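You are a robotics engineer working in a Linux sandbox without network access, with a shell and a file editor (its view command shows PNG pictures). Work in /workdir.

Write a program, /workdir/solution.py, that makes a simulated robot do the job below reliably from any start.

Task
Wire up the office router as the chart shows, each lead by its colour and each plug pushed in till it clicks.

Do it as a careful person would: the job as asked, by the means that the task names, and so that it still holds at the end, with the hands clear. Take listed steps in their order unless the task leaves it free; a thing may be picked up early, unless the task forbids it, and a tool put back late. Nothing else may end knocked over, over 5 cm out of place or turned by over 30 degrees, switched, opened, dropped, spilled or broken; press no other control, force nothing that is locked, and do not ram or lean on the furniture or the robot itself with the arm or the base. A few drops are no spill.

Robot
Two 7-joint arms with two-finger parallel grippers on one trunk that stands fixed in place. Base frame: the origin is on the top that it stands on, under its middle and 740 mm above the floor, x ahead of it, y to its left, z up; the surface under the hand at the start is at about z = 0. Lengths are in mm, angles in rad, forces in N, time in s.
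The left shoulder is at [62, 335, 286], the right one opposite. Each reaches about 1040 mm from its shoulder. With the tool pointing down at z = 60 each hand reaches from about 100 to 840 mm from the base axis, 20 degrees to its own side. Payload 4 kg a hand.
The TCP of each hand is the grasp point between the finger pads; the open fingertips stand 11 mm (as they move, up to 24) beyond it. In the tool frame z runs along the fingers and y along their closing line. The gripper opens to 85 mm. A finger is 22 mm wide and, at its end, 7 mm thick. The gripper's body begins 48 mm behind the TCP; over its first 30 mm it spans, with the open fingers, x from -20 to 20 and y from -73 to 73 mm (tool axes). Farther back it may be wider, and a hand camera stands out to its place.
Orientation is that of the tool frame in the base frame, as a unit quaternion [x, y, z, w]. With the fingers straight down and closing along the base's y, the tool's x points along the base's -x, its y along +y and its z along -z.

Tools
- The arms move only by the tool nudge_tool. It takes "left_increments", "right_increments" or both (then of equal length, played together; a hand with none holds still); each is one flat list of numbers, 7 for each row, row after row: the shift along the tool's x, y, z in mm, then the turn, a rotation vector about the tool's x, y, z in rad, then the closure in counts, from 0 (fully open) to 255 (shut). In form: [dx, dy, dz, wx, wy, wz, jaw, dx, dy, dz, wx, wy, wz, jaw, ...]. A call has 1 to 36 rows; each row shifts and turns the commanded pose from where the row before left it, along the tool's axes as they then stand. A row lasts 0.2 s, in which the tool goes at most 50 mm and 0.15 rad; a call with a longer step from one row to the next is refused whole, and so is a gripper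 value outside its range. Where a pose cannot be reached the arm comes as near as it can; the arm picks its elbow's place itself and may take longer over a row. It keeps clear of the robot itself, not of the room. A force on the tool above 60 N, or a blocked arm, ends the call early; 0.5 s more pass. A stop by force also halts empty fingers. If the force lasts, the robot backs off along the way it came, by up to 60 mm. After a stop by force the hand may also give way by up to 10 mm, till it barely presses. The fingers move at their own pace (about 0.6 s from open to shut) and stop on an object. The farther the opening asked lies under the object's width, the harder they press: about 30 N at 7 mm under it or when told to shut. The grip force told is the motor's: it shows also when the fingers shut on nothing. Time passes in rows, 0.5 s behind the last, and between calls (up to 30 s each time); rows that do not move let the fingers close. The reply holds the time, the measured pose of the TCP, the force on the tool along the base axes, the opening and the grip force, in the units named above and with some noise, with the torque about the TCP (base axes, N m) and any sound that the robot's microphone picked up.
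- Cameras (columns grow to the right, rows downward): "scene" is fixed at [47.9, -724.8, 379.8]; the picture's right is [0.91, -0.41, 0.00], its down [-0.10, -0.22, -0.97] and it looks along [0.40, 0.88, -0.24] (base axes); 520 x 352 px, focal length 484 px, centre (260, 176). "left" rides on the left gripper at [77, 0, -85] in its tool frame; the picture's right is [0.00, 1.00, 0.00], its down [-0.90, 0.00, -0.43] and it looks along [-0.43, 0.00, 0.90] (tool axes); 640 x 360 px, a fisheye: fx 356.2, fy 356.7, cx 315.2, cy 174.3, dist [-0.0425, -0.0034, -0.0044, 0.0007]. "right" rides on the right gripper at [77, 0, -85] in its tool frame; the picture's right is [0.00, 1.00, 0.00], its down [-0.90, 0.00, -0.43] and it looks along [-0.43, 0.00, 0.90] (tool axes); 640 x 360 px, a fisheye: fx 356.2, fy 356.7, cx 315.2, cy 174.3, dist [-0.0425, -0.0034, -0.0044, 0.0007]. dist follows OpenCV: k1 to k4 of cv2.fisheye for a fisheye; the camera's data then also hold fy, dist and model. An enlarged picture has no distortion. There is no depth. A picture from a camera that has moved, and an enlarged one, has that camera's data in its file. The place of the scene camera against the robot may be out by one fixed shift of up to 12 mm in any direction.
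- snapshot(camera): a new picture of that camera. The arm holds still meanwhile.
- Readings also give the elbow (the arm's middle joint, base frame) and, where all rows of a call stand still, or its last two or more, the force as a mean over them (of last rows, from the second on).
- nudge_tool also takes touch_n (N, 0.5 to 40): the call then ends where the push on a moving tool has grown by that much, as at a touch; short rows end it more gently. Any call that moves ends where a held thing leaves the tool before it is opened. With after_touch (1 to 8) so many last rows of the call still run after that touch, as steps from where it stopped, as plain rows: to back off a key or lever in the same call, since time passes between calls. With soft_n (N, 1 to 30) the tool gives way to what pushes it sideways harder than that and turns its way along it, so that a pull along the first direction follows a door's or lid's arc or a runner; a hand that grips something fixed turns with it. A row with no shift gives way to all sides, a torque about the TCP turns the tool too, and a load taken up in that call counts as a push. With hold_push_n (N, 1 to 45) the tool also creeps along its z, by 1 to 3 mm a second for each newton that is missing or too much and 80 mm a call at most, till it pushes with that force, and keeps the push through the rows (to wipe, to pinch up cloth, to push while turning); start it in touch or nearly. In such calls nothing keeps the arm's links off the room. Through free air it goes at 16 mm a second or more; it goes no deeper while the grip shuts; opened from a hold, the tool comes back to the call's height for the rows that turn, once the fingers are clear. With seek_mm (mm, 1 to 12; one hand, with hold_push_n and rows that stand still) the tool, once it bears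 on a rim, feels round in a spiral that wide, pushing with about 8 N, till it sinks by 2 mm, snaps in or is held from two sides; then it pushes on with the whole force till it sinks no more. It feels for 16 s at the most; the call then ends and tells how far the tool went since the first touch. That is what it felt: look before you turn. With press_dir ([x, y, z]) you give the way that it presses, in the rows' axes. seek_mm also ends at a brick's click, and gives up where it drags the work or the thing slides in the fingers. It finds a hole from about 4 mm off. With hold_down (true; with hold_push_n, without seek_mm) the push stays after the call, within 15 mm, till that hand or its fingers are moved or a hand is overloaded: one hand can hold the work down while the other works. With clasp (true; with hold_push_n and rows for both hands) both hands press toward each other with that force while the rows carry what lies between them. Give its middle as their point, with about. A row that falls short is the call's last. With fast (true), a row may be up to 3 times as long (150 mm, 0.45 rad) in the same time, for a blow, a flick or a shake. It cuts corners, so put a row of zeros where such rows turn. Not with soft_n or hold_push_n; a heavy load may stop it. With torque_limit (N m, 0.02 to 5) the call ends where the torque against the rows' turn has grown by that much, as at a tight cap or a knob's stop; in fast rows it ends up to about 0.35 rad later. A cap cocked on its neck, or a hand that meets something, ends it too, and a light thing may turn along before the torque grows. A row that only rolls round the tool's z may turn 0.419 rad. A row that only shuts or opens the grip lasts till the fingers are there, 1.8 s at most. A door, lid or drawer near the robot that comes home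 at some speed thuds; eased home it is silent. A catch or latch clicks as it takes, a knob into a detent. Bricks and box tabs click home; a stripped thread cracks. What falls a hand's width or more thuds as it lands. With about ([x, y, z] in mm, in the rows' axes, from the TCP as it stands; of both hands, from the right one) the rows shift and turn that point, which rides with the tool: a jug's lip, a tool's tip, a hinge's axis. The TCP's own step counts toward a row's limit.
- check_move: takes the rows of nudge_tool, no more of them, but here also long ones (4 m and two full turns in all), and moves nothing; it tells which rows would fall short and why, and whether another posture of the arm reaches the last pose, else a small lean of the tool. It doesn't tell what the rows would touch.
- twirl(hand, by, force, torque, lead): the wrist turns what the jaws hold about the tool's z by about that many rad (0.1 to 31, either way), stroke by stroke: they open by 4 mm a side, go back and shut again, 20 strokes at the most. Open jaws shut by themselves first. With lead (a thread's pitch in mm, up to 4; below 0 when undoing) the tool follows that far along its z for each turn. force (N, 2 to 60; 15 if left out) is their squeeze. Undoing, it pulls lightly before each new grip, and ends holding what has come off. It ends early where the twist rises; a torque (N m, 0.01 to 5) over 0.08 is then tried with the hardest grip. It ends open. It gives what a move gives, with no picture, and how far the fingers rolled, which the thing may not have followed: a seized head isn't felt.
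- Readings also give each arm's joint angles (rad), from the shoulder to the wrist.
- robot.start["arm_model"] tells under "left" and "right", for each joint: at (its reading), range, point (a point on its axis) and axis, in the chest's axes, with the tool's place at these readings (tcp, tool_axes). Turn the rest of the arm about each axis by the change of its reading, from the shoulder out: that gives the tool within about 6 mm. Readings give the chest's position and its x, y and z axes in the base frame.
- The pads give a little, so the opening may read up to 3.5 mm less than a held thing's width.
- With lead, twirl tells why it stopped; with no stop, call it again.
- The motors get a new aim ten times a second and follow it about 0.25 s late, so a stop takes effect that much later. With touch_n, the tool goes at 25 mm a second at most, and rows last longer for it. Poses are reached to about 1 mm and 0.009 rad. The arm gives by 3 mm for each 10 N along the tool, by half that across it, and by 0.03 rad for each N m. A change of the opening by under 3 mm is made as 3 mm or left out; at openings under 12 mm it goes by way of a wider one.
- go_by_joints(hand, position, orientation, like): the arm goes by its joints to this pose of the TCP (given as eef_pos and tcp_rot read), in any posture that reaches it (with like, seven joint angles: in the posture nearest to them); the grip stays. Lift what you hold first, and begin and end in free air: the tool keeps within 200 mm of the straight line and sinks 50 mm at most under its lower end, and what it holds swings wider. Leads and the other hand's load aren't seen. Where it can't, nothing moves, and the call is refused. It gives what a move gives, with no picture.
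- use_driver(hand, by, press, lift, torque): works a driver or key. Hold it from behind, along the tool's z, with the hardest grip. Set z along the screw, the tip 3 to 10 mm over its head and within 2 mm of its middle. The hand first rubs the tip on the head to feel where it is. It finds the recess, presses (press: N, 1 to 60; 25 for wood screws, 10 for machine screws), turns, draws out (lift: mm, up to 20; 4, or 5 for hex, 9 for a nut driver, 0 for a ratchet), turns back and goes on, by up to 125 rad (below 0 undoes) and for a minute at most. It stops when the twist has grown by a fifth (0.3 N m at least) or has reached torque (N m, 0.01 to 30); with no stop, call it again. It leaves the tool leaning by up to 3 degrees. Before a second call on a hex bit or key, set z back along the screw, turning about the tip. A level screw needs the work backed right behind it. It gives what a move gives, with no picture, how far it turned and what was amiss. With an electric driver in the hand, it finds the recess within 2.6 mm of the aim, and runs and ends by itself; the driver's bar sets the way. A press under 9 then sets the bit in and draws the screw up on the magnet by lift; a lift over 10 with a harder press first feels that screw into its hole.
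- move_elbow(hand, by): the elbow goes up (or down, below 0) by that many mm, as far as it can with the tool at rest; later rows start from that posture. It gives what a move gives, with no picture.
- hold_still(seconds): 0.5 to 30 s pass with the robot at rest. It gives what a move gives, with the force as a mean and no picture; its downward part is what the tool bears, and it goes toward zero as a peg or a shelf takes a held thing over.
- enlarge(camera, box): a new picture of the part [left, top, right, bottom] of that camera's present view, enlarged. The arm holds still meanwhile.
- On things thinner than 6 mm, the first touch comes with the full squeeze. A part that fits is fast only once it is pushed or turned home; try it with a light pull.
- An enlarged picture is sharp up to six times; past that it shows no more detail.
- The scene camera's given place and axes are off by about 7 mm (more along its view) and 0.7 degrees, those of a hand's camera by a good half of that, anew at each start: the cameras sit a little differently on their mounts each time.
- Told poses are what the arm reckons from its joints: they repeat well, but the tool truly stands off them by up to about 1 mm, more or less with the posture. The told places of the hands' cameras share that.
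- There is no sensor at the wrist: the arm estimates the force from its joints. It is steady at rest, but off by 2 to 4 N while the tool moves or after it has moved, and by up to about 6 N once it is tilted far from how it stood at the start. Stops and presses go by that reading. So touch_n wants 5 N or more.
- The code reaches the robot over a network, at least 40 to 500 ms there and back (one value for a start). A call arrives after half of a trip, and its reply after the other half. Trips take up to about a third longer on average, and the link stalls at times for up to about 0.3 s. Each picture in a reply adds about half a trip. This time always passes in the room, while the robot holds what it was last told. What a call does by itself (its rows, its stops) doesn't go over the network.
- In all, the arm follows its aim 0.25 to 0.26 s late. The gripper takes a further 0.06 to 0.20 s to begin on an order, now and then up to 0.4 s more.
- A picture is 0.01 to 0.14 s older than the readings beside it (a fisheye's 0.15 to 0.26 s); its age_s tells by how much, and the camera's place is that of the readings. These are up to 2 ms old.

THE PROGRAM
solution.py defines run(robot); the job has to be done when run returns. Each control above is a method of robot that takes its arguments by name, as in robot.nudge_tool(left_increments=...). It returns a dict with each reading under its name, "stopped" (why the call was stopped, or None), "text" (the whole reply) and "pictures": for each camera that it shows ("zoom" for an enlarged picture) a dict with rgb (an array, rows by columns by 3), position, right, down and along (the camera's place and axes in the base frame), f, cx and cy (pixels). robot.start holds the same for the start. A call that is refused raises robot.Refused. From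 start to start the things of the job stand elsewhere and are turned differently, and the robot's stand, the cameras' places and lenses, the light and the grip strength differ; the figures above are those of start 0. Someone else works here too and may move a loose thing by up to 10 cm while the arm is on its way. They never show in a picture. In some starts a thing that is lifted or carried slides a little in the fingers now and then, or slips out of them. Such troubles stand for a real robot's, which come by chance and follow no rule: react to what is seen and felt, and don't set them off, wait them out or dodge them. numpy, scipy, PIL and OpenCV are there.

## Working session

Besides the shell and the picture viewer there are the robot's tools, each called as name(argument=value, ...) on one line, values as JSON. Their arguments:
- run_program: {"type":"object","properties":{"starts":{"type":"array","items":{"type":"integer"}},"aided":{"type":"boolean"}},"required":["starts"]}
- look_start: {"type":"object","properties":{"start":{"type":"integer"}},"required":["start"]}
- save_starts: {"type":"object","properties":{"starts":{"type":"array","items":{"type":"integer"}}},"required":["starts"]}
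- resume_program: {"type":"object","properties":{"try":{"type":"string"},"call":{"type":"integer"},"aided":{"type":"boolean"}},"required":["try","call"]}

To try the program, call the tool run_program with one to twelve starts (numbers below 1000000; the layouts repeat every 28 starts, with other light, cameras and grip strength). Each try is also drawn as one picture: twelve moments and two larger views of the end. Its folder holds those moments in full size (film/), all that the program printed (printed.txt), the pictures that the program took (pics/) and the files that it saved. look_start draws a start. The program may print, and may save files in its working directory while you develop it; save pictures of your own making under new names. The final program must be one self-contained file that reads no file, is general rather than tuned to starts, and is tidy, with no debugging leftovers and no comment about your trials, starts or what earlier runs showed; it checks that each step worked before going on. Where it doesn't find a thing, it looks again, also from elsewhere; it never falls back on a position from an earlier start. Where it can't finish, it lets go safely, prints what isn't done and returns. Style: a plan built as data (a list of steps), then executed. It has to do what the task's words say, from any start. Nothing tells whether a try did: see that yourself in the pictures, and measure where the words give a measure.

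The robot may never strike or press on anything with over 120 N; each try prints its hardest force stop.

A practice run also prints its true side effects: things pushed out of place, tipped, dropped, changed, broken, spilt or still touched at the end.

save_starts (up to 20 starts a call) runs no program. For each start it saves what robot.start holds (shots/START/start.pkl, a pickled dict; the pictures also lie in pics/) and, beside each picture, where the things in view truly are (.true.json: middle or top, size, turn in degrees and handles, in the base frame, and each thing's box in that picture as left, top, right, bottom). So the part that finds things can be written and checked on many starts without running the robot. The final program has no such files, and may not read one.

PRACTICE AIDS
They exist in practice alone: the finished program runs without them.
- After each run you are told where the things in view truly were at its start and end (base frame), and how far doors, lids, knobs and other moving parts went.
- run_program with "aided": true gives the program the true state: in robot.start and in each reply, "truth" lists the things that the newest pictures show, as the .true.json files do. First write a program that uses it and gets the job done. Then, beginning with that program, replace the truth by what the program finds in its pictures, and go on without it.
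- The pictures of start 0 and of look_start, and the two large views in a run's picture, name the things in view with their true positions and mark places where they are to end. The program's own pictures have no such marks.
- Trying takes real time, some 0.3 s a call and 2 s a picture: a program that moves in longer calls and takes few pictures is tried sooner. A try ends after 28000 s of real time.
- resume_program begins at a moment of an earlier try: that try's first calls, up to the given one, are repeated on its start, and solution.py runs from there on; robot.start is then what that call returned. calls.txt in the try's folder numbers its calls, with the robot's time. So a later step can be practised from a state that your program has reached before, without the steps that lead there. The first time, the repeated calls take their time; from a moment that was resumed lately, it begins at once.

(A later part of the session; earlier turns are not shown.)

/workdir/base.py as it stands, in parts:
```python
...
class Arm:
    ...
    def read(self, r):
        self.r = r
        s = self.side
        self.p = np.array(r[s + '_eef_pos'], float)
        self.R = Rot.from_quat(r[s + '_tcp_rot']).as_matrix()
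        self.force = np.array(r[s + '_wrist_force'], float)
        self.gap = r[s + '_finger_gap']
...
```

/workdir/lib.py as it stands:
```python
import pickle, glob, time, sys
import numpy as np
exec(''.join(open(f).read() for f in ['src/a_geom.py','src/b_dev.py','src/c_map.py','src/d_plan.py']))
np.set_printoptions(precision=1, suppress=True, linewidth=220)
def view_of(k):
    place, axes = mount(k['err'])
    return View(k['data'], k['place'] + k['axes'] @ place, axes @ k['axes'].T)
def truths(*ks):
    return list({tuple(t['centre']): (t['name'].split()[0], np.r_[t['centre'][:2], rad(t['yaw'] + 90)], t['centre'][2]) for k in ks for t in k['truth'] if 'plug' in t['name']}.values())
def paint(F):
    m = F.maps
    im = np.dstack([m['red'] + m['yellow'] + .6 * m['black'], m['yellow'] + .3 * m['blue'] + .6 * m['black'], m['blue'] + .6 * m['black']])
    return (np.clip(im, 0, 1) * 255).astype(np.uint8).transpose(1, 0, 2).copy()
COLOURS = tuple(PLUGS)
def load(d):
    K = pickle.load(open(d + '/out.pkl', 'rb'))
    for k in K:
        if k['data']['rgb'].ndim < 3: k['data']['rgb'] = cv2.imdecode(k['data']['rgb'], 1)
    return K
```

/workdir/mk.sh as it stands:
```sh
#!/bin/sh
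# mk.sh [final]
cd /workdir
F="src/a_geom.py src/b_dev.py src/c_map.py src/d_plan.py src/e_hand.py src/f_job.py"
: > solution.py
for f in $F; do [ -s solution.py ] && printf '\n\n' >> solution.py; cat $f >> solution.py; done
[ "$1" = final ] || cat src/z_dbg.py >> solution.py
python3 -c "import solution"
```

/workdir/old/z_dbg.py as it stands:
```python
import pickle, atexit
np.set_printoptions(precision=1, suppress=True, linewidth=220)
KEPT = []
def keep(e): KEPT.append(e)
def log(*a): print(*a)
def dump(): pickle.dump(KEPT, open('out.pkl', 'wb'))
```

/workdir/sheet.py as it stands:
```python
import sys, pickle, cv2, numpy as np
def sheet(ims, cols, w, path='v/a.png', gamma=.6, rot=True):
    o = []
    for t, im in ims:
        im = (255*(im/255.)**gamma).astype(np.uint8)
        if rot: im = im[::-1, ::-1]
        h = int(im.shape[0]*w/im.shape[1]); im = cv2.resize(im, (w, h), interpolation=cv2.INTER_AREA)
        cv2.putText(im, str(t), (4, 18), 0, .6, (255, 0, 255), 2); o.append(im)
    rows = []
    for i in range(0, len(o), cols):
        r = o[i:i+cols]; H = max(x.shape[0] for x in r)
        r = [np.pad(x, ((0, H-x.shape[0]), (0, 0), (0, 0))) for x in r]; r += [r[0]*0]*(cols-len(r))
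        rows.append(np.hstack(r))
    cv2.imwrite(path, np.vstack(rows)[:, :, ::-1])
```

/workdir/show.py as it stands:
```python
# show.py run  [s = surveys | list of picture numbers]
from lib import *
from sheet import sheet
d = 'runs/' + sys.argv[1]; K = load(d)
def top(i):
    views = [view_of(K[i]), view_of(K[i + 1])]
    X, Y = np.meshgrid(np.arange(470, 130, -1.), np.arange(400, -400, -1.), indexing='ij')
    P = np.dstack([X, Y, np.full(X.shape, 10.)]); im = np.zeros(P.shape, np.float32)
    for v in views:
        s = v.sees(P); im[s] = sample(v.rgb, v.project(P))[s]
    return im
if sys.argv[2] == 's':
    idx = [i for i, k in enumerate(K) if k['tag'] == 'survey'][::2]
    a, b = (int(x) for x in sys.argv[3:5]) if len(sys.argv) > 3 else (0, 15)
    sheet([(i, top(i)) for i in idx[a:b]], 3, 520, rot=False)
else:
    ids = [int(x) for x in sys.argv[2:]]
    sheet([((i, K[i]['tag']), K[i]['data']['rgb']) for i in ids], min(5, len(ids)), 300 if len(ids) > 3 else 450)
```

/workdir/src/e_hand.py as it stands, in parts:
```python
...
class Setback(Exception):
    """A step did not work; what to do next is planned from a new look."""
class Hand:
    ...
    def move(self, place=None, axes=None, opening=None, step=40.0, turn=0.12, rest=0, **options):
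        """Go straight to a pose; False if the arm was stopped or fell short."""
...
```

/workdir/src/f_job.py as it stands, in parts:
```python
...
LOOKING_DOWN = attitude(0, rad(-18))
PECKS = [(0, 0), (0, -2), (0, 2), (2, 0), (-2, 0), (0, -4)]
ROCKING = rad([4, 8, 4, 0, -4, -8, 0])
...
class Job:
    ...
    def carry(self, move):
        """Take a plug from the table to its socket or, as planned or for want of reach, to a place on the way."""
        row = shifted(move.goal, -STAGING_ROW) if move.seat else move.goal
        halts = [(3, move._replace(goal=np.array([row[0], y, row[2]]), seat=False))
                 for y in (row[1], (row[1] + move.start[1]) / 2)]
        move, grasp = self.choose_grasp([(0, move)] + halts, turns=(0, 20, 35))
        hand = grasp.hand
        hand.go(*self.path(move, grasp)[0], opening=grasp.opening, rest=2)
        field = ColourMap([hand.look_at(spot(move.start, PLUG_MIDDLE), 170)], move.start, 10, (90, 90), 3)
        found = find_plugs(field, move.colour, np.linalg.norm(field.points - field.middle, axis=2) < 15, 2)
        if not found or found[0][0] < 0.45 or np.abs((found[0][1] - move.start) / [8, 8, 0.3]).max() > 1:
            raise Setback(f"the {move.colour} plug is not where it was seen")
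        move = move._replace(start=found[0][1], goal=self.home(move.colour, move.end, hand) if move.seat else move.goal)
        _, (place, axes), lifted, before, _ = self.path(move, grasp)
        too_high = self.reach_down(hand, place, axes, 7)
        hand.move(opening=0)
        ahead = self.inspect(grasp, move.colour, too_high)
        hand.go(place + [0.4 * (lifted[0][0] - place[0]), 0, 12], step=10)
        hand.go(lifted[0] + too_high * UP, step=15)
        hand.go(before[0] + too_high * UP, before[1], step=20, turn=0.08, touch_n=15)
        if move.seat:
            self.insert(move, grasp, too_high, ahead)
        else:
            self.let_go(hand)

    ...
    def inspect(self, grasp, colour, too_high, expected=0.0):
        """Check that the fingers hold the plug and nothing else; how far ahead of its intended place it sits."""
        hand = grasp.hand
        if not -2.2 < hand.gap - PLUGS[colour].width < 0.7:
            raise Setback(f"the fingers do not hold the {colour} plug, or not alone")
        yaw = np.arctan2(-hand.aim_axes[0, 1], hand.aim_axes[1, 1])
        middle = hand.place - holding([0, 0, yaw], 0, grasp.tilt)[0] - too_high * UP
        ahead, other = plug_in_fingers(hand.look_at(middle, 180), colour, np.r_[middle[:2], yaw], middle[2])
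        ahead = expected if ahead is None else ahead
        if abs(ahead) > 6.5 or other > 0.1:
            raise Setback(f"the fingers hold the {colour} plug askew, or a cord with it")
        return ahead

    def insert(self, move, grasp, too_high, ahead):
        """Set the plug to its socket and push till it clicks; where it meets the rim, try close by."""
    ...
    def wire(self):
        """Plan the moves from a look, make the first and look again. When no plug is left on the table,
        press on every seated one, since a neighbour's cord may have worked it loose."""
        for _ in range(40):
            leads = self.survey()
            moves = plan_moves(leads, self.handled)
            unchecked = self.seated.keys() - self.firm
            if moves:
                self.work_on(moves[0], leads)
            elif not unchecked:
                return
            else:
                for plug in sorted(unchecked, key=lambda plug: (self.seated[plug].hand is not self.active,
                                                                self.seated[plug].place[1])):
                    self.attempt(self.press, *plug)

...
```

run_program(starts=[37,38], aided=true)

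```text
start 37: the program ran to its end; ended at 1221 s after 816 calls; force stops 0; side effects: none; picture: runs/015_start37/film.png
truly, at the start (base frame, mm): black lead middle [300.0, 77.0, 4.0]; black plug middle [415.0, 133.0, 7.0], turned -89.0 degrees; black plug middle [417.0, 23.0, 7.0], turned -89.0 degrees; yellow lead middle [275.0, 283.0, 3.0]; yellow plug middle [405.0, 289.0, 7.0], turned -112.0 degrees; yellow plug middle [363.0, 187.0, 7.0], turned -112.0 degrees; blue lead middle [205.0, -261.0, 3.0]; blue plug middle [309.0, -183.0, 7.0], turned -78.0 degrees; blue plug middle [332.0, -290.0, 7.0], turned -78.0 degrees; red lead middle [234.0, -10.0, 3.0]; red plug middle [350.0, 49.0, 7.0], turned -88.0 degrees; red plug middle [353.0, -61.0, 7.0], turned -88.0 degrees; chart middle [677.0, 110.0, 170.0], turned -90.0 degrees
truly, at the end (base frame, mm): black lead middle [324.0, 125.0, 17.0]; black plug middle [430.0, 242.0, 36.0], turned -88.0 degrees; black plug middle [384.0, 56.0, 11.0], turned -118.0 degrees; yellow lead middle [323.0, 123.0, 18.0]; yellow plug middle [433.0, 197.0, 36.0], turned -90.0 degrees; yellow plug middle [431.0, 46.0, 35.0], turned -94.0 degrees; blue lead middle [334.0, -52.0, 19.0]; blue plug middle [432.0, -4.0, 36.0], turned -93.0 degrees; blue plug middle [433.0, -170.0, 36.0], turned -90.0 degrees; red lead middle [297.0, -117.0, 10.0]; red plug middle [433.0, -48.0, 36.0], turned -90.0 degrees; red plug middle [361.0, -265.0, 7.0], turned -133.0 degrees; volume knob middle [395.0, -556.0, 8.0], turned 0.0 degrees; divide keycap middle [338.0, -556.0, 6.0], turned -81.0 degrees; four keycap middle [416.0, -608.0, 6.0], turned -89.0 degrees; times keycap middle [364.0, -608.0, 6.0],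 turned -100.0 degrees
Setback: the fingers hold the black plug askew, or a cord with it.
Setback: the black plug slid in the fingers.
Setback: the yellow plug slid in the fingers.
Setback: the black plug slid in the fingers.
Setback: the blue plug slid in the fingers.
Setback: the fingers do not hold the black plug, or not alone.
Setback: the fingers hold the black plug askew, or a cord with it.
Setback: the fingers hold the black plug askew, or a cord with it.
Setback: the fingers hold the black plug askew, or a cord with it.
Setback: the fingers met something on their way down.
Setback: the black plug is not where it was seen.
Setback: the fingers met something on their way down.
Setback: the fingers hold the black plug askew, or a cord with it.
Setback: the fingers met something on their way down.
Setback: the fingers do not hold the black plug, or not alone.
Setback: the fingers met something on their way down.
Setback: the fingers hold the black plug askew, or a cord with it.
Setback: the fingers met something on their way down.
Setback: the fingers hold the black plug askew, or a cord with it.
Setback: the fingers met something on their way down.
Setback: the fingers hold the black plug askew, or a cord with it.
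Setback: the fingers do not hold the black plug, or not alone.
Setback: the fingers met something on their way down.
Setback: the fingers hold the black plug askew, or a cord with it.
Not done: 1 of the black lead's plugs.
Not done: 1 of the red lead's plugs.

start 38: the program ran to its end; ended at 785 s after 653 calls; force stops 0; side effects: none; picture: runs/015_start38/film.png
truly, at the start (base frame, mm): black lead middle [272.0, 125.0, 3.0]; black plug middle [390.0, 172.0, 7.0], turned -93.0 degrees; black plug middle [384.0, 67.0, 7.0], turned -95.0 degrees; yellow lead middle [183.0, 42.0, 3.0]; yellow plug middle [261.0, 146.0, 7.0], turned -62.0 degrees; yellow plug middle [313.0, 44.0, 7.0], turned -65.0 degrees; blue lead middle [267.0, -130.0, 5.0]; blue plug middle [398.0, -93.0, 7.0], turned -96.0 degrees; blue plug middle [367.0, -206.0, 7.0], turned -100.0 degrees; red lead middle [239.0, -131.0, 3.0]; red plug middle [332.0, -43.0, 7.0], turned -71.0 degrees; red plug middle [370.0, -144.0, 7.0], turned -78.0 degrees; chart middle [651.0, 83.0, 170.0], turned -87.0 degrees; volume knob middle [395.0, -556.0, 8.0], turned 0.0 degrees; divide keycap middle [338.0, -556.0, 6.0], turned -81.0 degrees
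truly, at the end (base frame, mm): black lead middle [319.0, 168.0, 16.0]; black plug middle [431.0, 243.0, 36.0], turned -90.0 degrees; black plug middle [431.0, 88.0, 35.0], turned -90.0 degrees; yellow lead middle [319.0, 122.0, 18.0]; yellow plug middle [433.0, 197.0, 36.0], turned -90.0 degrees; yellow plug middle [433.0, 45.0, 36.0], turned -90.0 degrees; blue lead middle [321.0, -86.0, 17.0]; blue plug middle [433.0, -5.0, 36.0], turned -90.0 degrees; blue plug middle [433.0, -170.0, 36.0], turned -90.0 degrees; red lead middle [330.0, -169.0, 19.0]; red plug middle [433.0, -48.0, 36.0], turned -90.0 degrees; red plug middle [433.0, -290.0, 36.0], turned -90.0 degrees; volume knob middle [395.0, -556.0, 8.0], turned 0.0 degrees; divide keycap middle [338.0, -556.0, 6.0], turned -81.0 degrees; four keycap middle [416.0, -608.0, 6.0], turned -89.0 degrees; times keycap middle [364.0, -608.0, 6.0], turned -100.0 degrees
Setback: the red plug did not go into its socket.
Setback: the yellow plug slid in the fingers.
Setback: the yellow plug did not go into its socket.
Setback: the yellow plug slid in the fingers.
```

```bash
cd /workdir && python3 brief.py -a '015_*' | cut -c1-210; python3 t15.py '015_*' | cut -c1-200; grep DELTA runs/015_start37/log.txt | head -9 | tr '\n' ' '; python3 show.py 015_start37 s 0 15
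```

```text
== runs/015_start37
28 carries 0 presses
carry [(red1 [352.7 -61.4 1.6]->[ 383.8 -111.4] stage 0.00), (right t0 r0)] #35 i(-0.23,0.00)
carry #52 [(blue1 [ 330.6 -291. 11.9]->[ 383.3 -250.9] stage 0.00), (left t13 r0)] i(1.10,0.00)
carry [(red0 [349.9 48.5 1.1]->[433.6 -48.6] SEAT 0.01), (left t0 r0)] #73 i(1.10,0.00) i(1.10,0.00) t snap
carry [(black0 [414.5 132.7 17.6]->[382.4 242. ] stage 0.00), (left t13 r0)] #103 i(1.60,0.00)
carry [(black1 [421.9 19.2 10.4]->[432.5 87.4] SEAT 0.00), (left t13 r0)] #121 i(-7.07,0.00) !! the fingers hold the black plug askew, or a cord with it
tug #134 [(black1 [249.3 53.1 -69.4]->[210.7 156.1] stage 0.00), (right t0 r0)]
carry #151 [(red1 [ 384.6 -114.5 -25.7]->[ 383.6 -311.4] stage 0.00), (left t24 r0)] i(3.43,0.00)
carry [(blue0 [ 308.9 -182.8 6.4]->[433.5 -5.6] SEAT 0.00), (left t0 r0)] #172 i(0.43,0.00) i(2.10,0.00) t i(2.10,0.00) t snap
carry #214 [(yellow0 [404.4 288.3 -21.6]->[383.3 316. ] stage 0.01), (right t24 r20)] i(-0.23,0.00)
carry [(yellow1 [363.5 187.7 -18.5]->[433.4 44.4] SEAT 0.02), (right t0 r0)] #235 i(0.77,0.00) i(1.43,0.00) t i(1.10,0.02) t i(1.43,0.01) t snap
carry [(black1 [302.1 -93.4 -65.1]->[432.5 87.4] SEAT 0.19), (right t0 r0)] #289 i(0.60,0.00) i(-2.73,0.02) !! the black plug slid in the fingers
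carry [(black0 [351.9 225.5 32.9]->[432.4 242. ] SEAT 0.00), (right t0 r0)] #309 i(0.93,0.00) i(0.93,0.00) t i(0.93,0.00) t i(0.93,0.00) t snap
carry #366 [(yellow0 [387.8 308.4 43.8]->[433.4 196. ] SEAT 0.00), (left t0 r0)] i(-0.57,0.00) i(3.43,0.00) !! the yellow plug slid in the fingers
carry [(black1 [403.7 85.8 20.1]->[432.5 87.4] SEAT 0.94), (left t0 r0)] #390 i(-3.73,0.00) i(0.27,0.00) !! the black plug slid in the fingers
tug #410 [(black1 [353.3 69.1 21.9]->[266.7 136.9] stage 0.74), (right t0 r0)]
carry [(blue1 [303. -98.7 -59. ]->[ 433.1 -170.8] SEAT 0.01), (right t13 r0)] #434 i(-0.23,0.00) i(3.10,0.00) !! the blue plug slid in the fingers
carry [(yellow0 [397.4 198.3 31.7]->[433.4 196. ] SEAT 0.66), (right t0 r0)] #458 i(0.43,0.00) i(0.10,0.00) snap
carry [(black1 [357.8 17.8 -58.4]->[432.5 87.4] SEAT 3.30), (right t0 r0)] #487 !! the fingers do not hold the black plug, or not alone
tug [(black1 [264.3 97.6 -19. ]->[230.3 68.1] stage 3.30), (right t0 r0)] #500 t
carry [(black1 [361.4 19.4 -64.4]->[432.5 87.4] SEAT 3.30), (right t0 r0)] #517 i(-7.73,0.17) !! the fingers hold the black plug askew, or a cord with it
tug [(black1 [332.1 82. -25.4]->[326. 156.7] stage 3.30), (right t0 r0)] #531 t
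carry [(blue1 [ 366.5 -149.4 -46.1]->[ 433.1 -170.8] SEAT 0.00), (right t13 r0)] #545 i(-0.23,0.00) i(-0.23,0.00) t snap
carry [(black1 [372.6 16.8 -52.3]->[432.5 87.4] SEAT 3.30), (right t0 r0)] #575 i(0.93,0.00) i(0.93,0.05) t i(-0.07,0.24) !! the fingers hold the black plug askew, or a cord with it
carry [(black1 [400.4 82.4 -2.2]->[432.5 87.4] SEAT 1.65), (right t0 r0)] #616 i(-5.40,0.92) !! the fingers hold the black plug askew, or a cord with it
tug #629 [(black1 [323.1 33.6 71.4]->[308.8 -9.1] stage 1.65), (left t0 r0)] t !! the fingers met something on their way down
carry [(black1 [400. 78.2 -4.9]->[432.5 87.4] SEAT 1.65), (left t0 r0)] #641 !! the black plug is not where it was seen
tug [(black1 [329.5 77.2 49.2]->[221.5 97.9] stage 1.65), (left t0 r0)] #649 t !! the fingers met something on their way down
carry [(black1 [399.8 76.6 -11.7]->[432.5 87.4] SEAT 1.65), (left t0 r0)] #658 i(None,0.58) !! the fingers hold the black plug askew, or a cord with it
tug [(black1 [362.6 83.9 -18.6]->[258.4 119. ] stage 1.65), (left t0 r0)] #672 t !! the fingers met something on their way down
carry [(black1 [399.8 77.6 -13.2]->[432.5 87.4] SEAT 1.65), (left t0 r0)] #681 !! the fingers do not hold the black plug, or not alone
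tug #693 [(black1 [340.2 91.4 5.1]->[276.8 181.4] stage 1.65), (right t0 r0)] t !! the fingers met something on their way down
carry [(black1 [399.3 79.6 -13.4]->[432.5 87.4] SEAT 1.65), (right t0 r0)] #705 i(None,0.40) !! the fingers hold the black plug askew, or a cord with it
tug #718 [(black1 [283.8 62. 28.8]->[282.8 17. ] stage 1.65), (left t0 r0)] t !! the fingers met something on their way down
carry [(black1 [399.2 78.6 -12. ]->[432.5 87.4] SEAT 1.65), (left t0 r0)] #730 i(None,0.37) !! the fingers hold the black plug askew, or a cord with it
tug [(black1 [284.7 59.8 34.9]->[288.5 14.9] stage 1.65), (left t0 r0)] #744 t !! the fingers met something on their way down
carry [(black1 [398.9 77.1 -10.7]->[432.5 87.4] SEAT 1.65), (left t0 r0)] #753 i(None,0.33) !! the fingers hold the black plug askew, or a cord with it
tug [(black1 [356.7 85.6 -16.2]->[251.1 116.2] stage 1.65), (left t0 r0)] #767 t t
carry #781 [(black1 [379.6 52.2 -39.3]->[432.5 87.4] SEAT 1.69), (right t0 r0)] !! the fingers do not hold the black plug, or not alone
tug [(black1 [329.9 85.8 -30. ]->[274.8 181. ] stage 1.73), (right t0 r0)] #797 t !! the fingers met something on their way down
carry [(black1 [383.8 54.3 -35.1]->[432.5 87.4] SEAT 1.67), (right t0 r0)] #806 i(2.27,0.25) !! the fingers hold the black plug askew, or a cord with it
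== runs/015_start38
13 carries 8 presses
carry [(red1 [ 368.7 -145.1 11.6]->[ 432.9 -290. ] SEAT 0.00), (right t13 r0)] #35 i(-0.23,0.00) i(-1.90,0.00) t i(-1.90,0.00) t i(-1.90,0.00) t i(-1.90,0.00) t i(-1.90,0.00) t i(-1.90,0.00) t !! the red plug d
carry [(blue0 [395. -94.9 7.1]->[ 382.9 -124.7] stage 0.00), (right t0 r0)] #126 i(0.10,0.00)
carry [(red0 [333.6 -44. 35.8]->[432.8 -47.6] SEAT 0.00), (right t0 r0)] #144 i(0.77,0.00) i(2.10,0.00) t i(2.10,0.00) t snap
carry [(black0 [390. 170.6 -4.2]->[432.1 242.8] SEAT 0.00), (right t0 r0)] #187 i(1.27,0.00) i(1.27,0.00) t snap
carry [(yellow0 [259.4 145.6 25.8]->[432.9 196.8] SEAT 0.19), (right t0 r0)] #220 i(0.77,0.00) i(3.43,0.00) !! the yellow plug slid in the fingers
carry [(yellow0 [388.5 195.5 -2. ]->[432.9 196.8] SEAT 0.14), (right t0 r0)] #240 i(0.10,0.00) i(1.10,0.00) t i(1.10,0.00) t i(1.10,0.00) t i(1.10,0.00) t i(0.77,0.00) t i(1.10,0.00) t !! the yellow plug did no
tug [(yellow0 [207. 211. 42.5]->[173.8 180.6] stage 0.17), (right t0 r0)] #338
carry [(yellow0 [355. 196.6 3.8]->[432.9 196.8] SEAT 0.15), (right t0 r0)] #353 i(0.43,0.00) i(4.10,0.00) !! the yellow plug slid in the fingers
carry [(yellow0 [386.7 196.5 -2.1]->[432.9 196.8] SEAT 0.18), (right t0 r0)] #373 i(1.10,0.00) i(1.43,0.00) t snap
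carry [(black1 [386.7 63.7 -21.1]->[431.8 88.4] SEAT 0.00), (right t0 r0)] #406 i(-0.07,0.00) i(1.27,0.00) t i(-2.07,0.00) t snap
carry [(yellow1 [319.3 43.3 -31.3]->[432.7 45.4] SEAT 0.00), (right t0 r0)] #444 i(0.43,0.00) i(0.43,0.00) t snap
carry [(blue0 [ 382.5 -125.3 -5.6]->[432.8 -4.6] SEAT 0.00), (right t0 r0)] #473 i(1.10,0.00) i(1.10,0.00) snap
carry [(blue1 [ 376.8 -216.2 -14.1]->[ 432.9 -169.8] SEAT 0.00), (right t13 r0)] #496 i(0.43,0.00) i(0.43,0.00) t snap
carry [(red1 [ 378.7 -276.2 -44.2]->[ 432.9 -290. ] SEAT 0.00), (right t13 r0)] #522 i(1.43,0.00) i(1.10,0.00) t snap
press [red, 1] #550
press [blue, 1] #561
press [red, 0] #573
press [blue, 0] #584
press [yellow, 1] #598
press [black, 1] #611
press [yellow, 0] #623
press [black, 0] #636
015_start37 red0 ] SEAT 0.01), Grasp(left t-5 r0), 0.00, 1.10] [('24', '388,-49,37,0,85')] OK(5.3,30) x(-,0)
015_start37 blue0 ] SEAT 0.00), Grasp(left t5 r0), -0.10, 0.43] [('43', '387,-6,37,0,95')] x(11.7,21) OK(3.3,26) OK(-,0) OK(-,0) x(-,0)
015_start37 yellow1  SEAT 0.02), Grasp(right t-8 r0), 0.20, 0.77] [('53', '388,44,37,0,83')] x(11.9,19) x(12.3,17) OK(7.2,26) OK(-,0) x(-,0)
015_start37 black1  SEAT 0.19), Grasp(right t8 r0), -0.10, 0.60] [('60', '386,88,38,0,97')] 
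015_start37 black0 EAT 0.00), Grasp(right t-11 r0), -0.30, 0.93] [('65', '387,243,38,0,79')] x(9.4,20) x(10.1,16) OK(6.6,26) OK(6.9,26) OK(5.1,27) OK(-,0) x(-,0)
015_start37 yellow0 SEAT 0.00), Grasp(left t11 r0), -0.10, -0.57] [('72', '387,198,38,0,101')] 
015_start37 black1 SEAT 0.94), Grasp(left t-6 r0), -0.10, -3.73] [('77', '390,88,39,0,75')] 
015_start37 blue1 EAT 0.01), Grasp(right t19 r0), -0.61, -0.23] [('88', '388,-172,37,0,95')] 
015_start37 black1 ] SEAT 3.30), Grasp(right t0 r0), 1.50, 0.93] [('120', '385,88,39,0,72')] OK(6.3,28) x(-,0) x(-,0) x(-,0) OK(-,0) OK(-,0) OK(0.3,28) OK(-,0)
015_start38 red1 SEAT 0.00), Grasp(right t8 r0), -0.61, -0.23] [('16', '389,-290,35,0,85')] x(12.4,16) x(12.6,22) x(11.7,16) x(12.3,20) x(12.7,17) x(12.8,17)
015_start38 red0  SEAT 0.00), Grasp(right t5 r0), -0.60, 0.77] [('30', '387,-48,37,0,95')] x(11.8,17) OK(3.0,26) OK(-,0) OK(-,0) x(-,0)
015_start38 black0  SEAT 0.00), Grasp(right t-8 r0), 0.00, 1.27] [('36', '388,242,37,0,82')] OK(5.6,29) OK(4.0,28) x(-,0)
015_start38 yellow0 ] SEAT 0.19), Grasp(right t8 r0), 0.00, 0.77] [('41', '388,196,38,0,98')] 
015_start38 yellow0 EAT 0.14), Grasp(right t-11 r0), -0.90, 0.10] [('46', '389,197,36,0,79')] x(13.5,17) x(13.7,16) x(12.0,20) x(13.0,20) x(13.4,16) x(14.0,21)
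015_start38 yellow0 SEAT 0.15), Grasp(right t11 r0), -0.60, 0.43] [('58', '387,197,38,0,101')] 
015_start38 yellow0 SEAT 0.18), Grasp(right t-6 r0), -0.30, 1.10] [('63', '389,197,36,0,84')] OK(6.5,24) OK(3.0,27) x(-,0)
015_start38 black1 SEAT 0.00), Grasp(right t6 r0), -0.70, -0.07] [('68', '386,88,37,0,96')] x(9.0,18) x(-0.4,23)
  DELTA -5   DELTA 5   DELTA -8   DELTA 8   DELTA -11   DELTA 11   DELTA -6   DELTA 6   DELTA 0 
```

View /workdir/v/a.png

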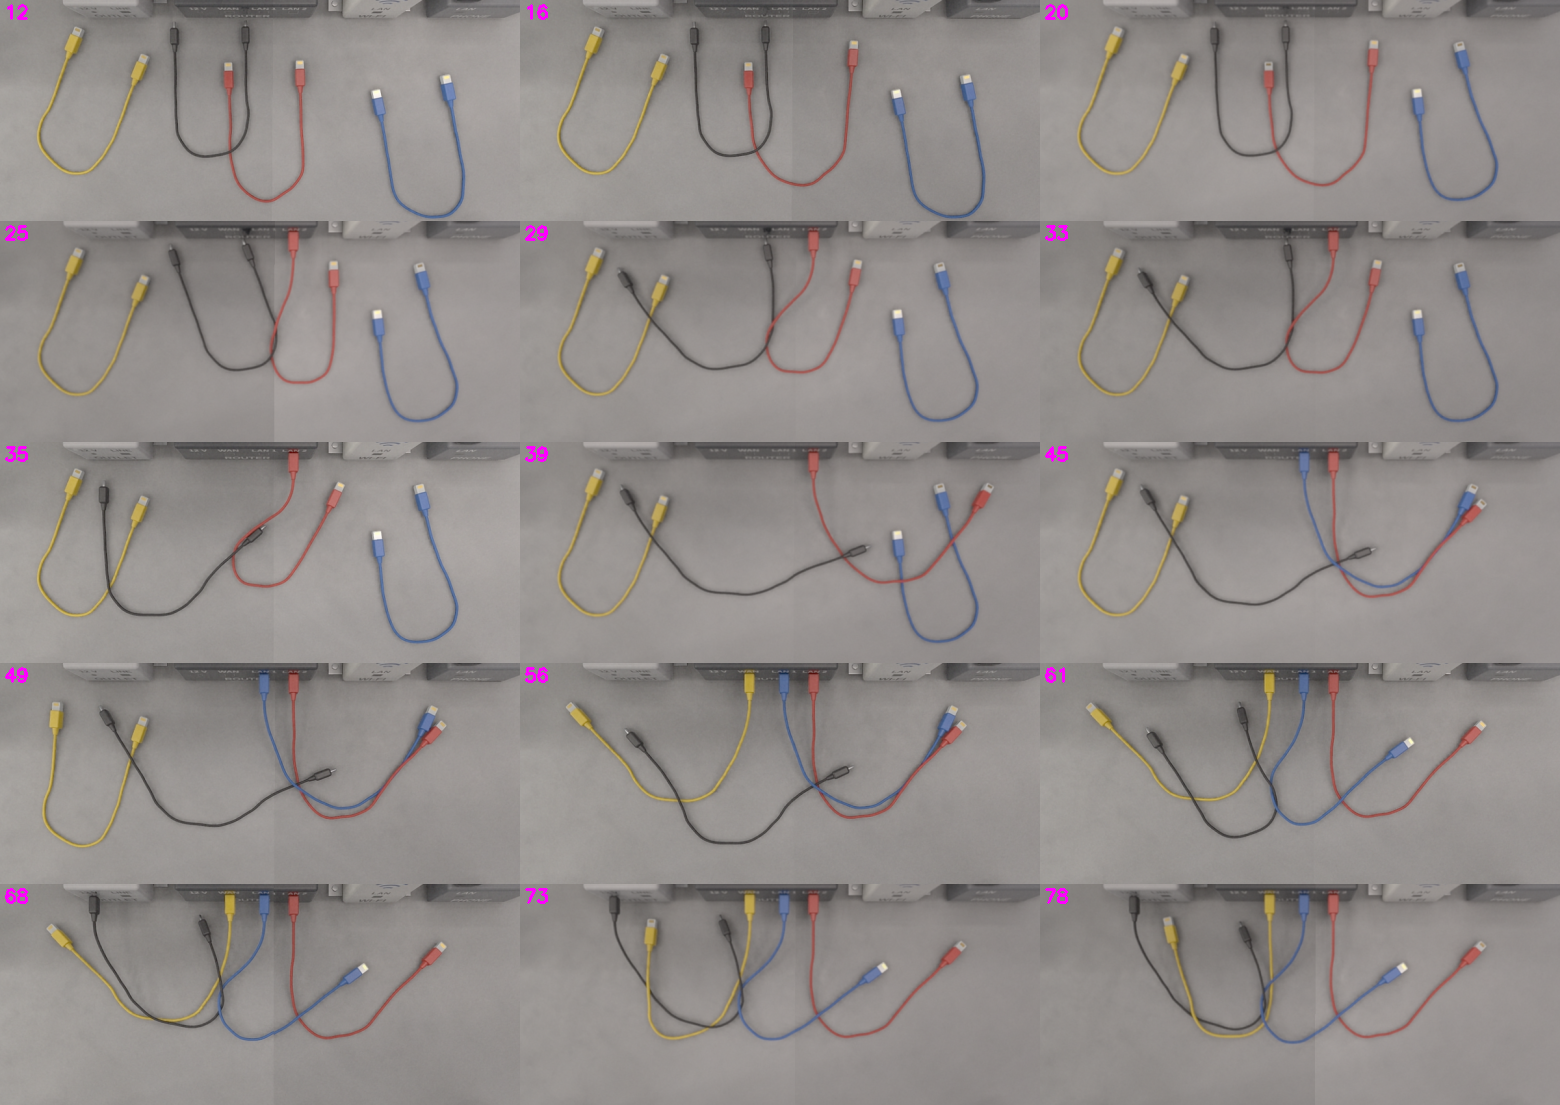

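```bash
cd /workdir && python3 show.py 015_start37 s 15 30
```

```text
(no output)
```

View /workdir/v/a.png

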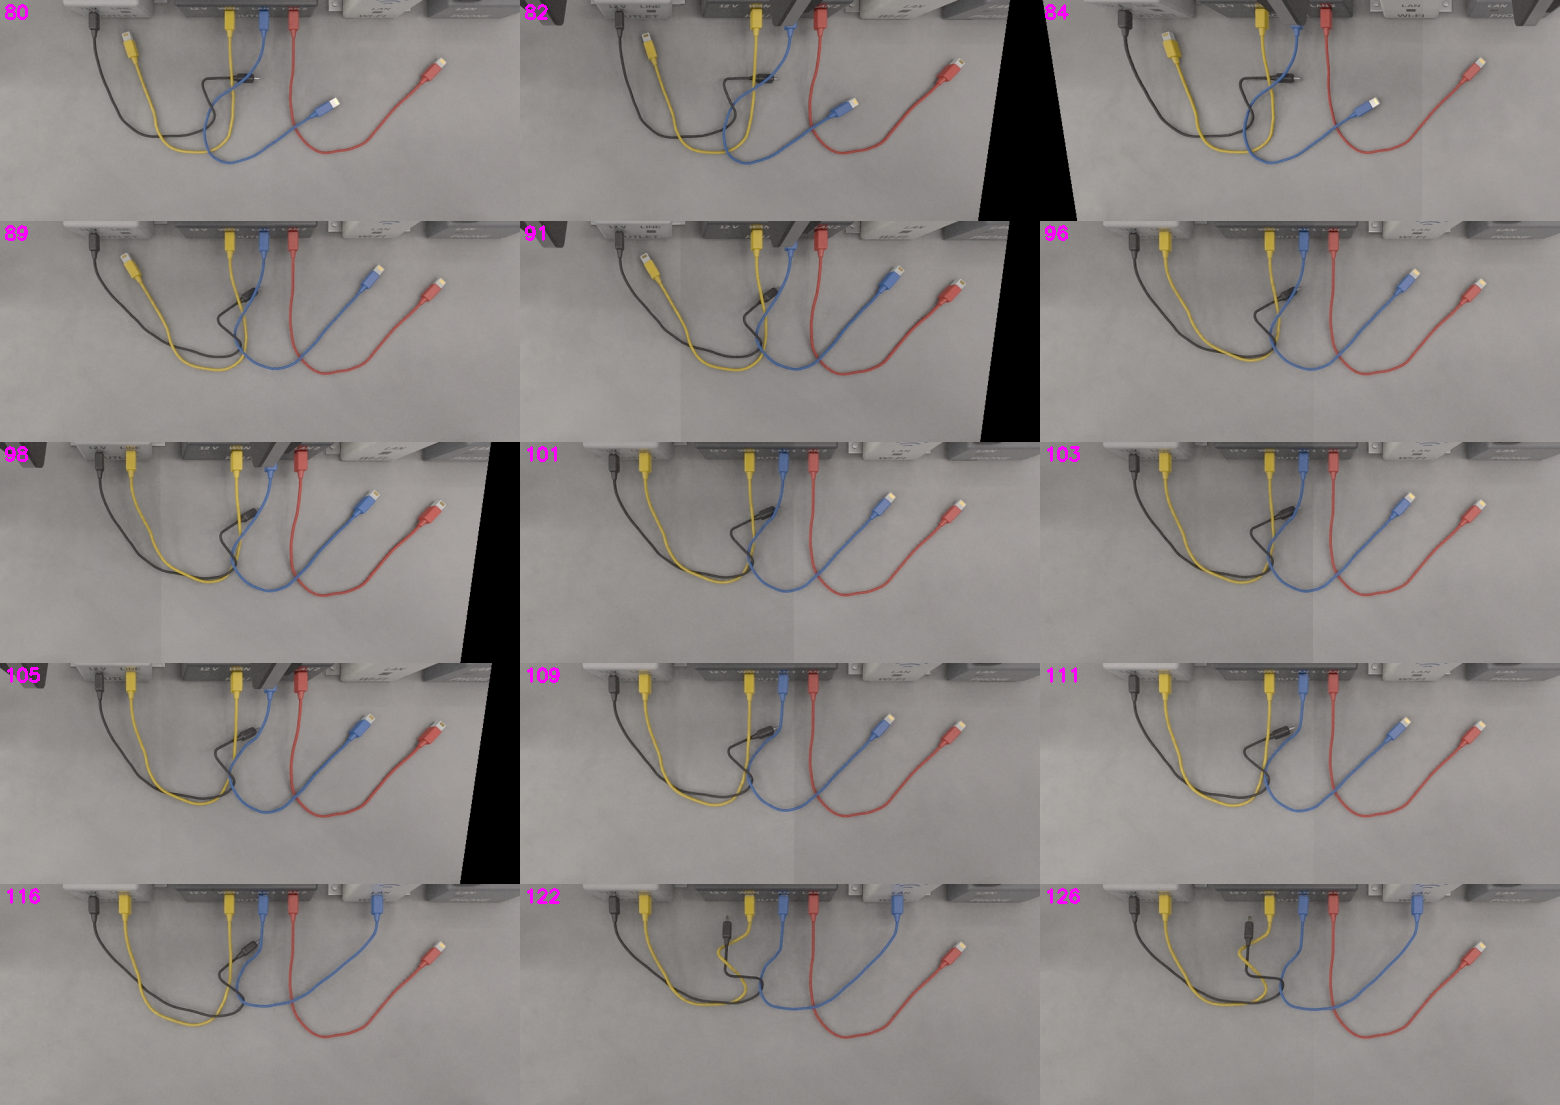

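```bash
cd /workdir && python3 - <<'E'
s = open('src/f_job.py').read()
s = s.replace("PECKS = [(0, 0), (0, -2), (0, 2), (2, 0), (-2, 0), (0, -4)]", "PECKS = [(0, 0), (0, -2), (0, 2), (0, -4), (2, 0), (-2, 0), (0, 4)]")
s = s.replace('''        if move.seat:
            self.insert(move, grasp, too_high, ahead)''', '''        if move.seat and abs(ahead) < 5.5:
            self.insert(move, grasp, too_high, ahead)''')
s = s.replace('''        ahead = expected if ahead is None else ahead
        if abs(ahead) > 6.5 or other > 0.1:
            raise Setback(f"the fingers hold the {colour} plug askew, or a cord with it")
        return ahead
''', '''        if other > 0.1:
            raise Setback(f"the fingers hold a cord with the {colour} plug")
        return expected if ahead is None else ahead
''')
s = s.replace("for _ in range(40):", "for _ in range(60):")
open('src/f_job.py', 'w').write(s)
E
./mk.sh
```

```text
(no output)
```

run_program(starts=[65,66,67,68,69,72,73], aided=true)

```text
start 65: the program ran to its end; ended at 677 s after 448 calls; force stops 0; side effects: none; picture: runs/016_start65/film.png
truly, at the start (base frame, mm): black lead middle [300.0, 77.0, 4.0]; black plug middle [415.0, 133.0, 7.0], turned -89.0 degrees; black plug middle [417.0, 23.0, 7.0], turned -89.0 degrees; yellow lead middle [275.0, 283.0, 3.0]; yellow plug middle [405.0, 289.0, 7.0], turned -112.0 degrees; yellow plug middle [363.0, 187.0, 7.0], turned -112.0 degrees; blue lead middle [205.0, -261.0, 3.0]; blue plug middle [309.0, -183.0, 7.0], turned -78.0 degrees; blue plug middle [332.0, -290.0, 7.0], turned -78.0 degrees; red lead middle [234.0, -10.0, 3.0]; red plug middle [350.0, 49.0, 7.0], turned -88.0 degrees; red plug middle [353.0, -61.0, 7.0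], turned -88.0 degrees; chart middle [677.0, 110.0, 170.0], turned -90.0 degrees
truly, at the end (base frame, mm): black lead middle [320.0, 160.0, 17.0]; black plug middle [431.0, 243.0, 36.0], turned -90.0 degrees; black plug middle [431.0, 88.0, 36.0], turned -90.0 degrees; yellow lead middle [321.0, 138.0, 20.0]; yellow plug middle [433.0, 197.0, 36.0], turned -90.0 degrees; yellow plug middle [433.0, 45.0, 36.0], turned -90.0 degrees; blue lead middle [320.0, -90.0, 17.0]; blue plug middle [433.0, -5.0, 36.0], turned -90.0 degrees; blue plug middle [433.0, -170.0, 36.0], turned -90.0 degrees; red lead middle [330.0, -168.0, 20.0]; red plug middle [433.0, -48.0, 36.0], turned -90.0 degrees; red plug middle [433.0, -290.0, 36.0], turned -90.0 degrees; volume knob middle [395.0, -556.0, 8.0], turned 0.0 degrees; divide keycap middle [338.0, -556.0, 6.0], turned -81.0 degrees; four keycap middle [416.0, -608.0, 6.0], turned -89.0 degrees; times keycap middle [364.0, -608.0, 6.0], turned -100.0 degrees

start 66: the program ran to its end; ended at 470 s after 380 calls; force stops 0; side effects: none; picture: runs/016_start66/film.png
truly, at the start (base frame, mm): black lead middle [272.0, 125.0, 3.0]; black plug middle [390.0, 172.0, 7.0], turned -93.0 degrees; black plug middle [384.0, 67.0, 7.0], turned -95.0 degrees; yellow lead middle [183.0, 42.0, 3.0]; yellow plug middle [261.0, 146.0, 7.0], turned -62.0 degrees; yellow plug middle [313.0, 44.0, 7.0], turned -65.0 degrees; blue lead middle [267.0, -130.0, 5.0]; blue plug middle [398.0, -93.0, 7.0], turned -96.0 degrees; blue plug middle [367.0, -206.0, 7.0], turned -100.0 degrees; red lead middle [239.0, -131.0, 3.0]; red plug middle [332.0, -43.0, 7.0], turned -71.0 degrees; red plug middle [370.0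, -144.0, 7.0], turned -78.0 degrees; chart middle [651.0, 83.0, 170.0], turned -87.0 degrees
truly, at the end (base frame, mm): black lead middle [319.0, 167.0, 16.0]; black plug middle [431.0, 243.0, 36.0], turned -90.0 degrees; black plug middle [431.0, 88.0, 36.0], turned -90.0 degrees; yellow lead middle [319.0, 123.0, 18.0]; yellow plug middle [433.0, 197.0, 36.0], turned -90.0 degrees; yellow plug middle [433.0, 45.0, 36.0], turned -90.0 degrees; blue lead middle [321.0, -85.0, 17.0]; blue plug middle [433.0, -5.0, 36.0], turned -90.0 degrees; blue plug middle [433.0, -170.0, 36.0], turned -90.0 degrees; red lead middle [330.0, -170.0, 19.0]; red plug middle [433.0, -48.0, 36.0], turned -90.0 degrees; red plug middle [433.0, -290.0, 36.0], turned -90.0 degrees; volume knob middle [395.0, -556.0, 8.0], turned 0.0 degrees; divide keycap middle [338.0, -556.0, 6.0], turned -81.0 degrees; four keycap middle [416.0, -608.0, 6.0], turned -89.0 degrees; times keycap middle [364.0, -608.0, 6.0], turned -100.0 degrees

start 67: the program ran to its end; ended at 707 s after 498 calls; force stops 0; side effects: none; picture: runs/016_start67/film.png
truly, at the start (base frame, mm): black lead middle [277.0, 145.0, 3.0]; black plug middle [402.0, 172.0, 7.0], turned -103.0 degrees; black plug middle [377.0, 65.0, 7.0], turned -103.0 degrees; yellow lead middle [165.0, 172.0, 3.0]; yellow plug middle [294.0, 180.0, 7.0], turned -111.0 degrees; yellow plug middle [253.0, 78.0, 7.0], turned -112.0 degrees; blue lead middle [179.0, -144.0, 3.0]; blue plug middle [289.0, -75.0, 7.0], turned -84.0 degrees; blue plug middle [302.0, -185.0, 7.0], turned -83.0 degrees; red lead middle [263.0, -33.0, 3.0]; red plug middle [378.0, 27.0, 7.0], turned -87.0 degrees; red plug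 middle [383.0, -82.0, 7.0], turned -87.0 degrees; chart middle [651.0, 64.0, 170.0], turned -90.0 degrees
truly, at the end (base frame, mm): black lead middle [320.0, 167.0, 17.0]; black plug middle [431.0, 243.0, 36.0], turned -90.0 degrees; black plug middle [431.0, 88.0, 36.0], turned -90.0 degrees; yellow lead middle [319.0, 123.0, 18.0]; yellow plug middle [433.0, 197.0, 36.0], turned -90.0 degrees; yellow plug middle [433.0, 45.0, 36.0], turned -90.0 degrees; blue lead middle [325.0, -111.0, 18.0]; blue plug middle [433.0, -5.0, 36.0], turned -90.0 degrees; blue plug middle [433.0, -170.0, 36.0], turned -90.0 degrees; red lead middle [351.0, -146.0, 21.0]; red plug middle [446.0, -89.0, 9.0], turned -122.0 degrees; red plug middle [433.0, -290.0, 36.0], turned -90.0 degrees; volume knob middle [395.0, -556.0, 8.0], turned 0.0 degrees; divide keycap middle [338.0, -556.0, 6.0], turned -81.0 degrees; four keycap middle [416.0, -608.0, 6.0], turned -89.0 degrees; times keycap middle [364.0, -608.0, 6.0], turned -100.0 degrees
Not done: 1 of the red lead's plugs.

start 68: the program ran to its end; ended at 1453 s after 954 calls; force stops 1, the hardest at 60 N; side effects: none; picture: runs/016_start68/film.png
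truly, at the start (base frame, mm): black lead middle [247.0, 8.0, 5.0]; black plug middle [326.0, 108.0, 7.0], turned -63.0 degrees; black plug middle [375.0, 10.0, 7.0], turned -64.0 degrees; yellow lead middle [218.0, 271.0, 3.0]; yellow plug middle [346.0, 252.0, 7.0], turned -124.0 degrees; yellow plug middle [285.0, 160.0, 7.0], turned -124.0 degrees; blue lead middle [187.0, -100.0, 4.0]; blue plug middle [312.0, -76.0, 7.0], turned -108.0 degrees; blue plug middle [287.0, -185.0, 7.0], turned -104.0 degrees; red lead middle [228.0, -82.0, 3.0]; red plug middle [347.0, -34.0, 7.0], turned -99.0 degrees; red plug middle [342.0, -146.0, 7.0], turned -93.0 degrees; chart middle [660.0, 18.0, 170.0], turned -86.0 degrees; volume knob middle [395.0, -556.0, 8.0], turned 0.0 degrees
truly, at the end (base frame, mm): black lead middle [325.0, 145.0, 14.0]; black plug middle [431.0, 243.0, 36.0], turned -90.0 degrees; black plug middle [431.0, 88.0, 35.0], turned -90.0 degrees; yellow lead middle [321.0, 121.0, 22.0]; yellow plug middle [433.0, 197.0, 36.0], turned -90.0 degrees; yellow plug middle [433.0, 45.0, 36.0], turned -90.0 degrees; blue lead middle [328.0, -116.0, 17.0]; blue plug middle [433.0, -5.0, 36.0], turned -90.0 degrees; blue plug middle [433.0, -170.0, 36.0], turned -90.0 degrees; red lead middle [332.0, -157.0, 19.0]; red plug middle [433.0, -48.0, 36.0], turned -90.0 degrees; red plug middle [433.0, -290.0, 36.0], turned -90.0 degrees; volume knob middle [395.0, -556.0, 8.0], turned 0.0 degrees; divide keycap middle [338.0, -556.0, 6.0], turned -81.0 degrees; four keycap middle [416.0, -608.0, 6.0], turned -89.0 degrees; times keycap middle [364.0, -608.0, 6.0], turned -100.0 degrees
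Setback: the fingers met something on their way down.
Setback: the fingers met something on their way down.
Setback: the fingers met something on their way down.
Setback: the fingers met something on their way down.
Setback: the fingers met something on their way down.
Setback: the fingers met something on their way down.
Setback: the fingers met something on their way down.
Setback: the fingers met something on their way down.
Setback: the fingers met something on their way down.
Setback: the fingers met something on their way down.
Setback: a black plug has come out.
Setback: the fingers met something on their way down.
Setback: the fingers met something on their way down.
Setback: the fingers met something on their way down.
Setback: the fingers met something on their way down.
Setback: the fingers met something on their way down.
Setback: the fingers met something on their way down.
Setback: the fingers met something on their way down.
Setback: the fingers met something on their way down.
Setback: the fingers hold a cord with the blue plug.
Setback: the fingers met something on their way down.

start 69: the program ran to its end; ended at 547 s after 428 calls; force stops 0; side effects: none; picture: runs/016_start69/film.png
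truly, at the start (base frame, mm): black lead middle [234.0, 23.0, 3.0]; black plug middle [326.0, 113.0, 7.0], turned -71.0 degrees; black plug middle [361.0, 9.0, 7.0], turned -71.0 degrees; yellow lead middle [243.0, 200.0, 3.0]; yellow plug middle [346.0, 279.0, 7.0], turned -78.0 degrees; yellow plug middle [370.0, 171.0, 7.0], turned -78.0 degrees; blue lead middle [192.0, -324.0, 3.0]; blue plug middle [266.0, -217.0, 7.0], turned -60.0 degrees; blue plug middle [321.0, -313.0, 7.0], turned -60.0 degrees; red lead middle [270.0, -130.0, 3.0]; red plug middle [374.0, -52.0, 7.0], turned -78.0 degrees; red plug middle [396.0, -160.0, 7.0], turned -78.0 degrees; chart middle [650.0, 58.0, 170.0], turned -89.0 degrees
truly, at the end (base frame, mm): black lead middle [321.0, 152.0, 16.0]; black plug middle [431.0, 243.0, 36.0], turned -90.0 degrees; black plug middle [431.0, 88.0, 36.0], turned -90.0 degrees; yellow lead middle [320.0, 130.0, 18.0]; yellow plug middle [433.0, 197.0, 36.0], turned -90.0 degrees; yellow plug middle [433.0, 45.0, 36.0], turned -90.0 degrees; blue lead middle [320.0, -88.0, 17.0]; blue plug middle [433.0, -5.0, 36.0], turned -90.0 degrees; blue plug middle [433.0, -170.0, 36.0], turned -90.0 degrees; red lead middle [330.0, -169.0, 17.0]; red plug middle [433.0, -48.0, 36.0], turned -90.0 degrees; red plug middle [433.0, -290.0, 36.0], turned -90.0 degrees; volume knob middle [395.0, -556.0, 8.0], turned 0.0 degrees; divide keycap middle [338.0, -556.0, 6.0], turned -81.0 degrees; four keycap middle [416.0, -608.0, 6.0], turned -89.0 degrees; times keycap middle [364.0, -608.0, 6.0], turned -100.0 degrees

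start 72: the program ran to its end; ended at 673 s after 486 calls; force stops 0; side effects: none; picture: runs/016_start72/film.png
truly, at the start (base frame, mm): black lead middle [287.0, 55.0, 3.0]; black plug middle [406.0, 104.0, 7.0], turned -93.0 degrees; black plug middle [399.0, -6.0, 7.0], turned -93.0 degrees; yellow lead middle [253.0, 187.0, 3.0]; yellow plug middle [331.0, 291.0, 7.0], turned -62.0 degrees; yellow plug middle [383.0, 194.0, 7.0], turned -62.0 degrees; blue lead middle [275.0, -134.0, 3.0]; blue plug middle [397.0, -90.0, 7.0], turned -95.0 degrees; blue plug middle [388.0, -199.0, 7.0], turned -95.0 degrees; red lead middle [188.0, 19.0, 4.0]; red plug middle [313.0, 53.0, 7.0], turned -101.0 degrees; red plug middle [295.0, -56.0, 7.0], turned -100.0 degrees; chart middle [664.0, 126.0, 170.0], turned -86.0 degrees
truly, at the end (base frame, mm): black lead middle [322.0, 150.0, 18.0]; black plug middle [431.0, 243.0, 36.0], turned -90.0 degrees; black plug middle [431.0, 88.0, 36.0], turned -90.0 degrees; yellow lead middle [320.0, 131.0, 19.0]; yellow plug middle [433.0, 197.0, 36.0], turned -90.0 degrees; yellow plug middle [433.0, 45.0, 36.0], turned -90.0 degrees; blue lead middle [324.0, -108.0, 18.0]; blue plug middle [433.0, -5.0, 36.0], turned -90.0 degrees; blue plug middle [433.0, -170.0, 36.0], turned -90.0 degrees; red lead middle [334.0, -153.0, 22.0]; red plug middle [433.0, -48.0, 36.0], turned -90.0 degrees; red plug middle [433.0, -290.0, 36.0], turned -90.0 degrees; volume knob middle [395.0, -556.0, 8.0], turned 0.0 degrees; divide keycap middle [338.0, -556.0, 6.0], turned -81.0 degrees; four keycap middle [416.0, -608.0, 6.0], turned -89.0 degrees; times keycap middle [364.0, -608.0, 6.0], turned -100.0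 degrees

start 73: the program ran to its end; ended at 633 s after 459 calls; force stops 0; side effects: none; picture: runs/016_start73/film.png
truly, at the start (base frame, mm): black lead middle [270.0, 83.0, 3.0]; black plug middle [396.0, 106.0, 7.0], turned -105.0 degrees; black plug middle [368.0, 0.0, 7.0], turned -104.0 degrees; yellow lead middle [242.0, 215.0, 3.0]; yellow plug middle [343.0, 297.0, 7.0], turned -76.0 degrees; yellow plug middle [370.0, 190.0, 7.0], turned -76.0 degrees; blue lead middle [282.0, -322.0, 3.0]; blue plug middle [371.0, -227.0, 7.0], turned -68.0 degrees; blue plug middle [412.0, -329.0, 7.0], turned -68.0 degrees; red lead middle [193.0, -49.0, 3.0]; red plug middle [292.0, 36.0, 7.0], turned -74.0 degrees; red plug middle [321.0, -71.0, 7.0], turned -74.0 degrees; chart middle [666.0, 110.0, 170.0], turned -90.0 degrees
truly, at the end (base frame, mm): black lead middle [322.0, 151.0, 17.0]; black plug middle [431.0, 243.0, 36.0], turned -90.0 degrees; black plug middle [431.0, 88.0, 36.0], turned -90.0 degrees; yellow lead middle [320.0, 132.0, 18.0]; yellow plug middle [433.0, 197.0, 36.0], turned -90.0 degrees; yellow plug middle [433.0, 45.0, 36.0], turned -90.0 degrees; blue lead middle [329.0, -116.0, 17.0]; blue plug middle [433.0, -5.0, 36.0], turned -90.0 degrees; blue plug middle [433.0, -170.0, 36.0], turned -90.0 degrees; red lead middle [331.0, -159.0, 19.0]; red plug middle [433.0, -48.0, 36.0], turned -90.0 degrees; red plug middle [433.0, -290.0, 36.0], turned -90.0 degrees; volume knob middle [395.0, -556.0, 8.0], turned 0.0 degrees; divide keycap middle [338.0, -556.0, 6.0], turned -81.0 degrees; four keycap middle [416.0, -608.0, 6.0], turned -89.0 degrees; times keycap middle [364.0, -608.0, 6.0],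 turned -100.0 degrees
Setback: the right hand did not get where it was sent.
```

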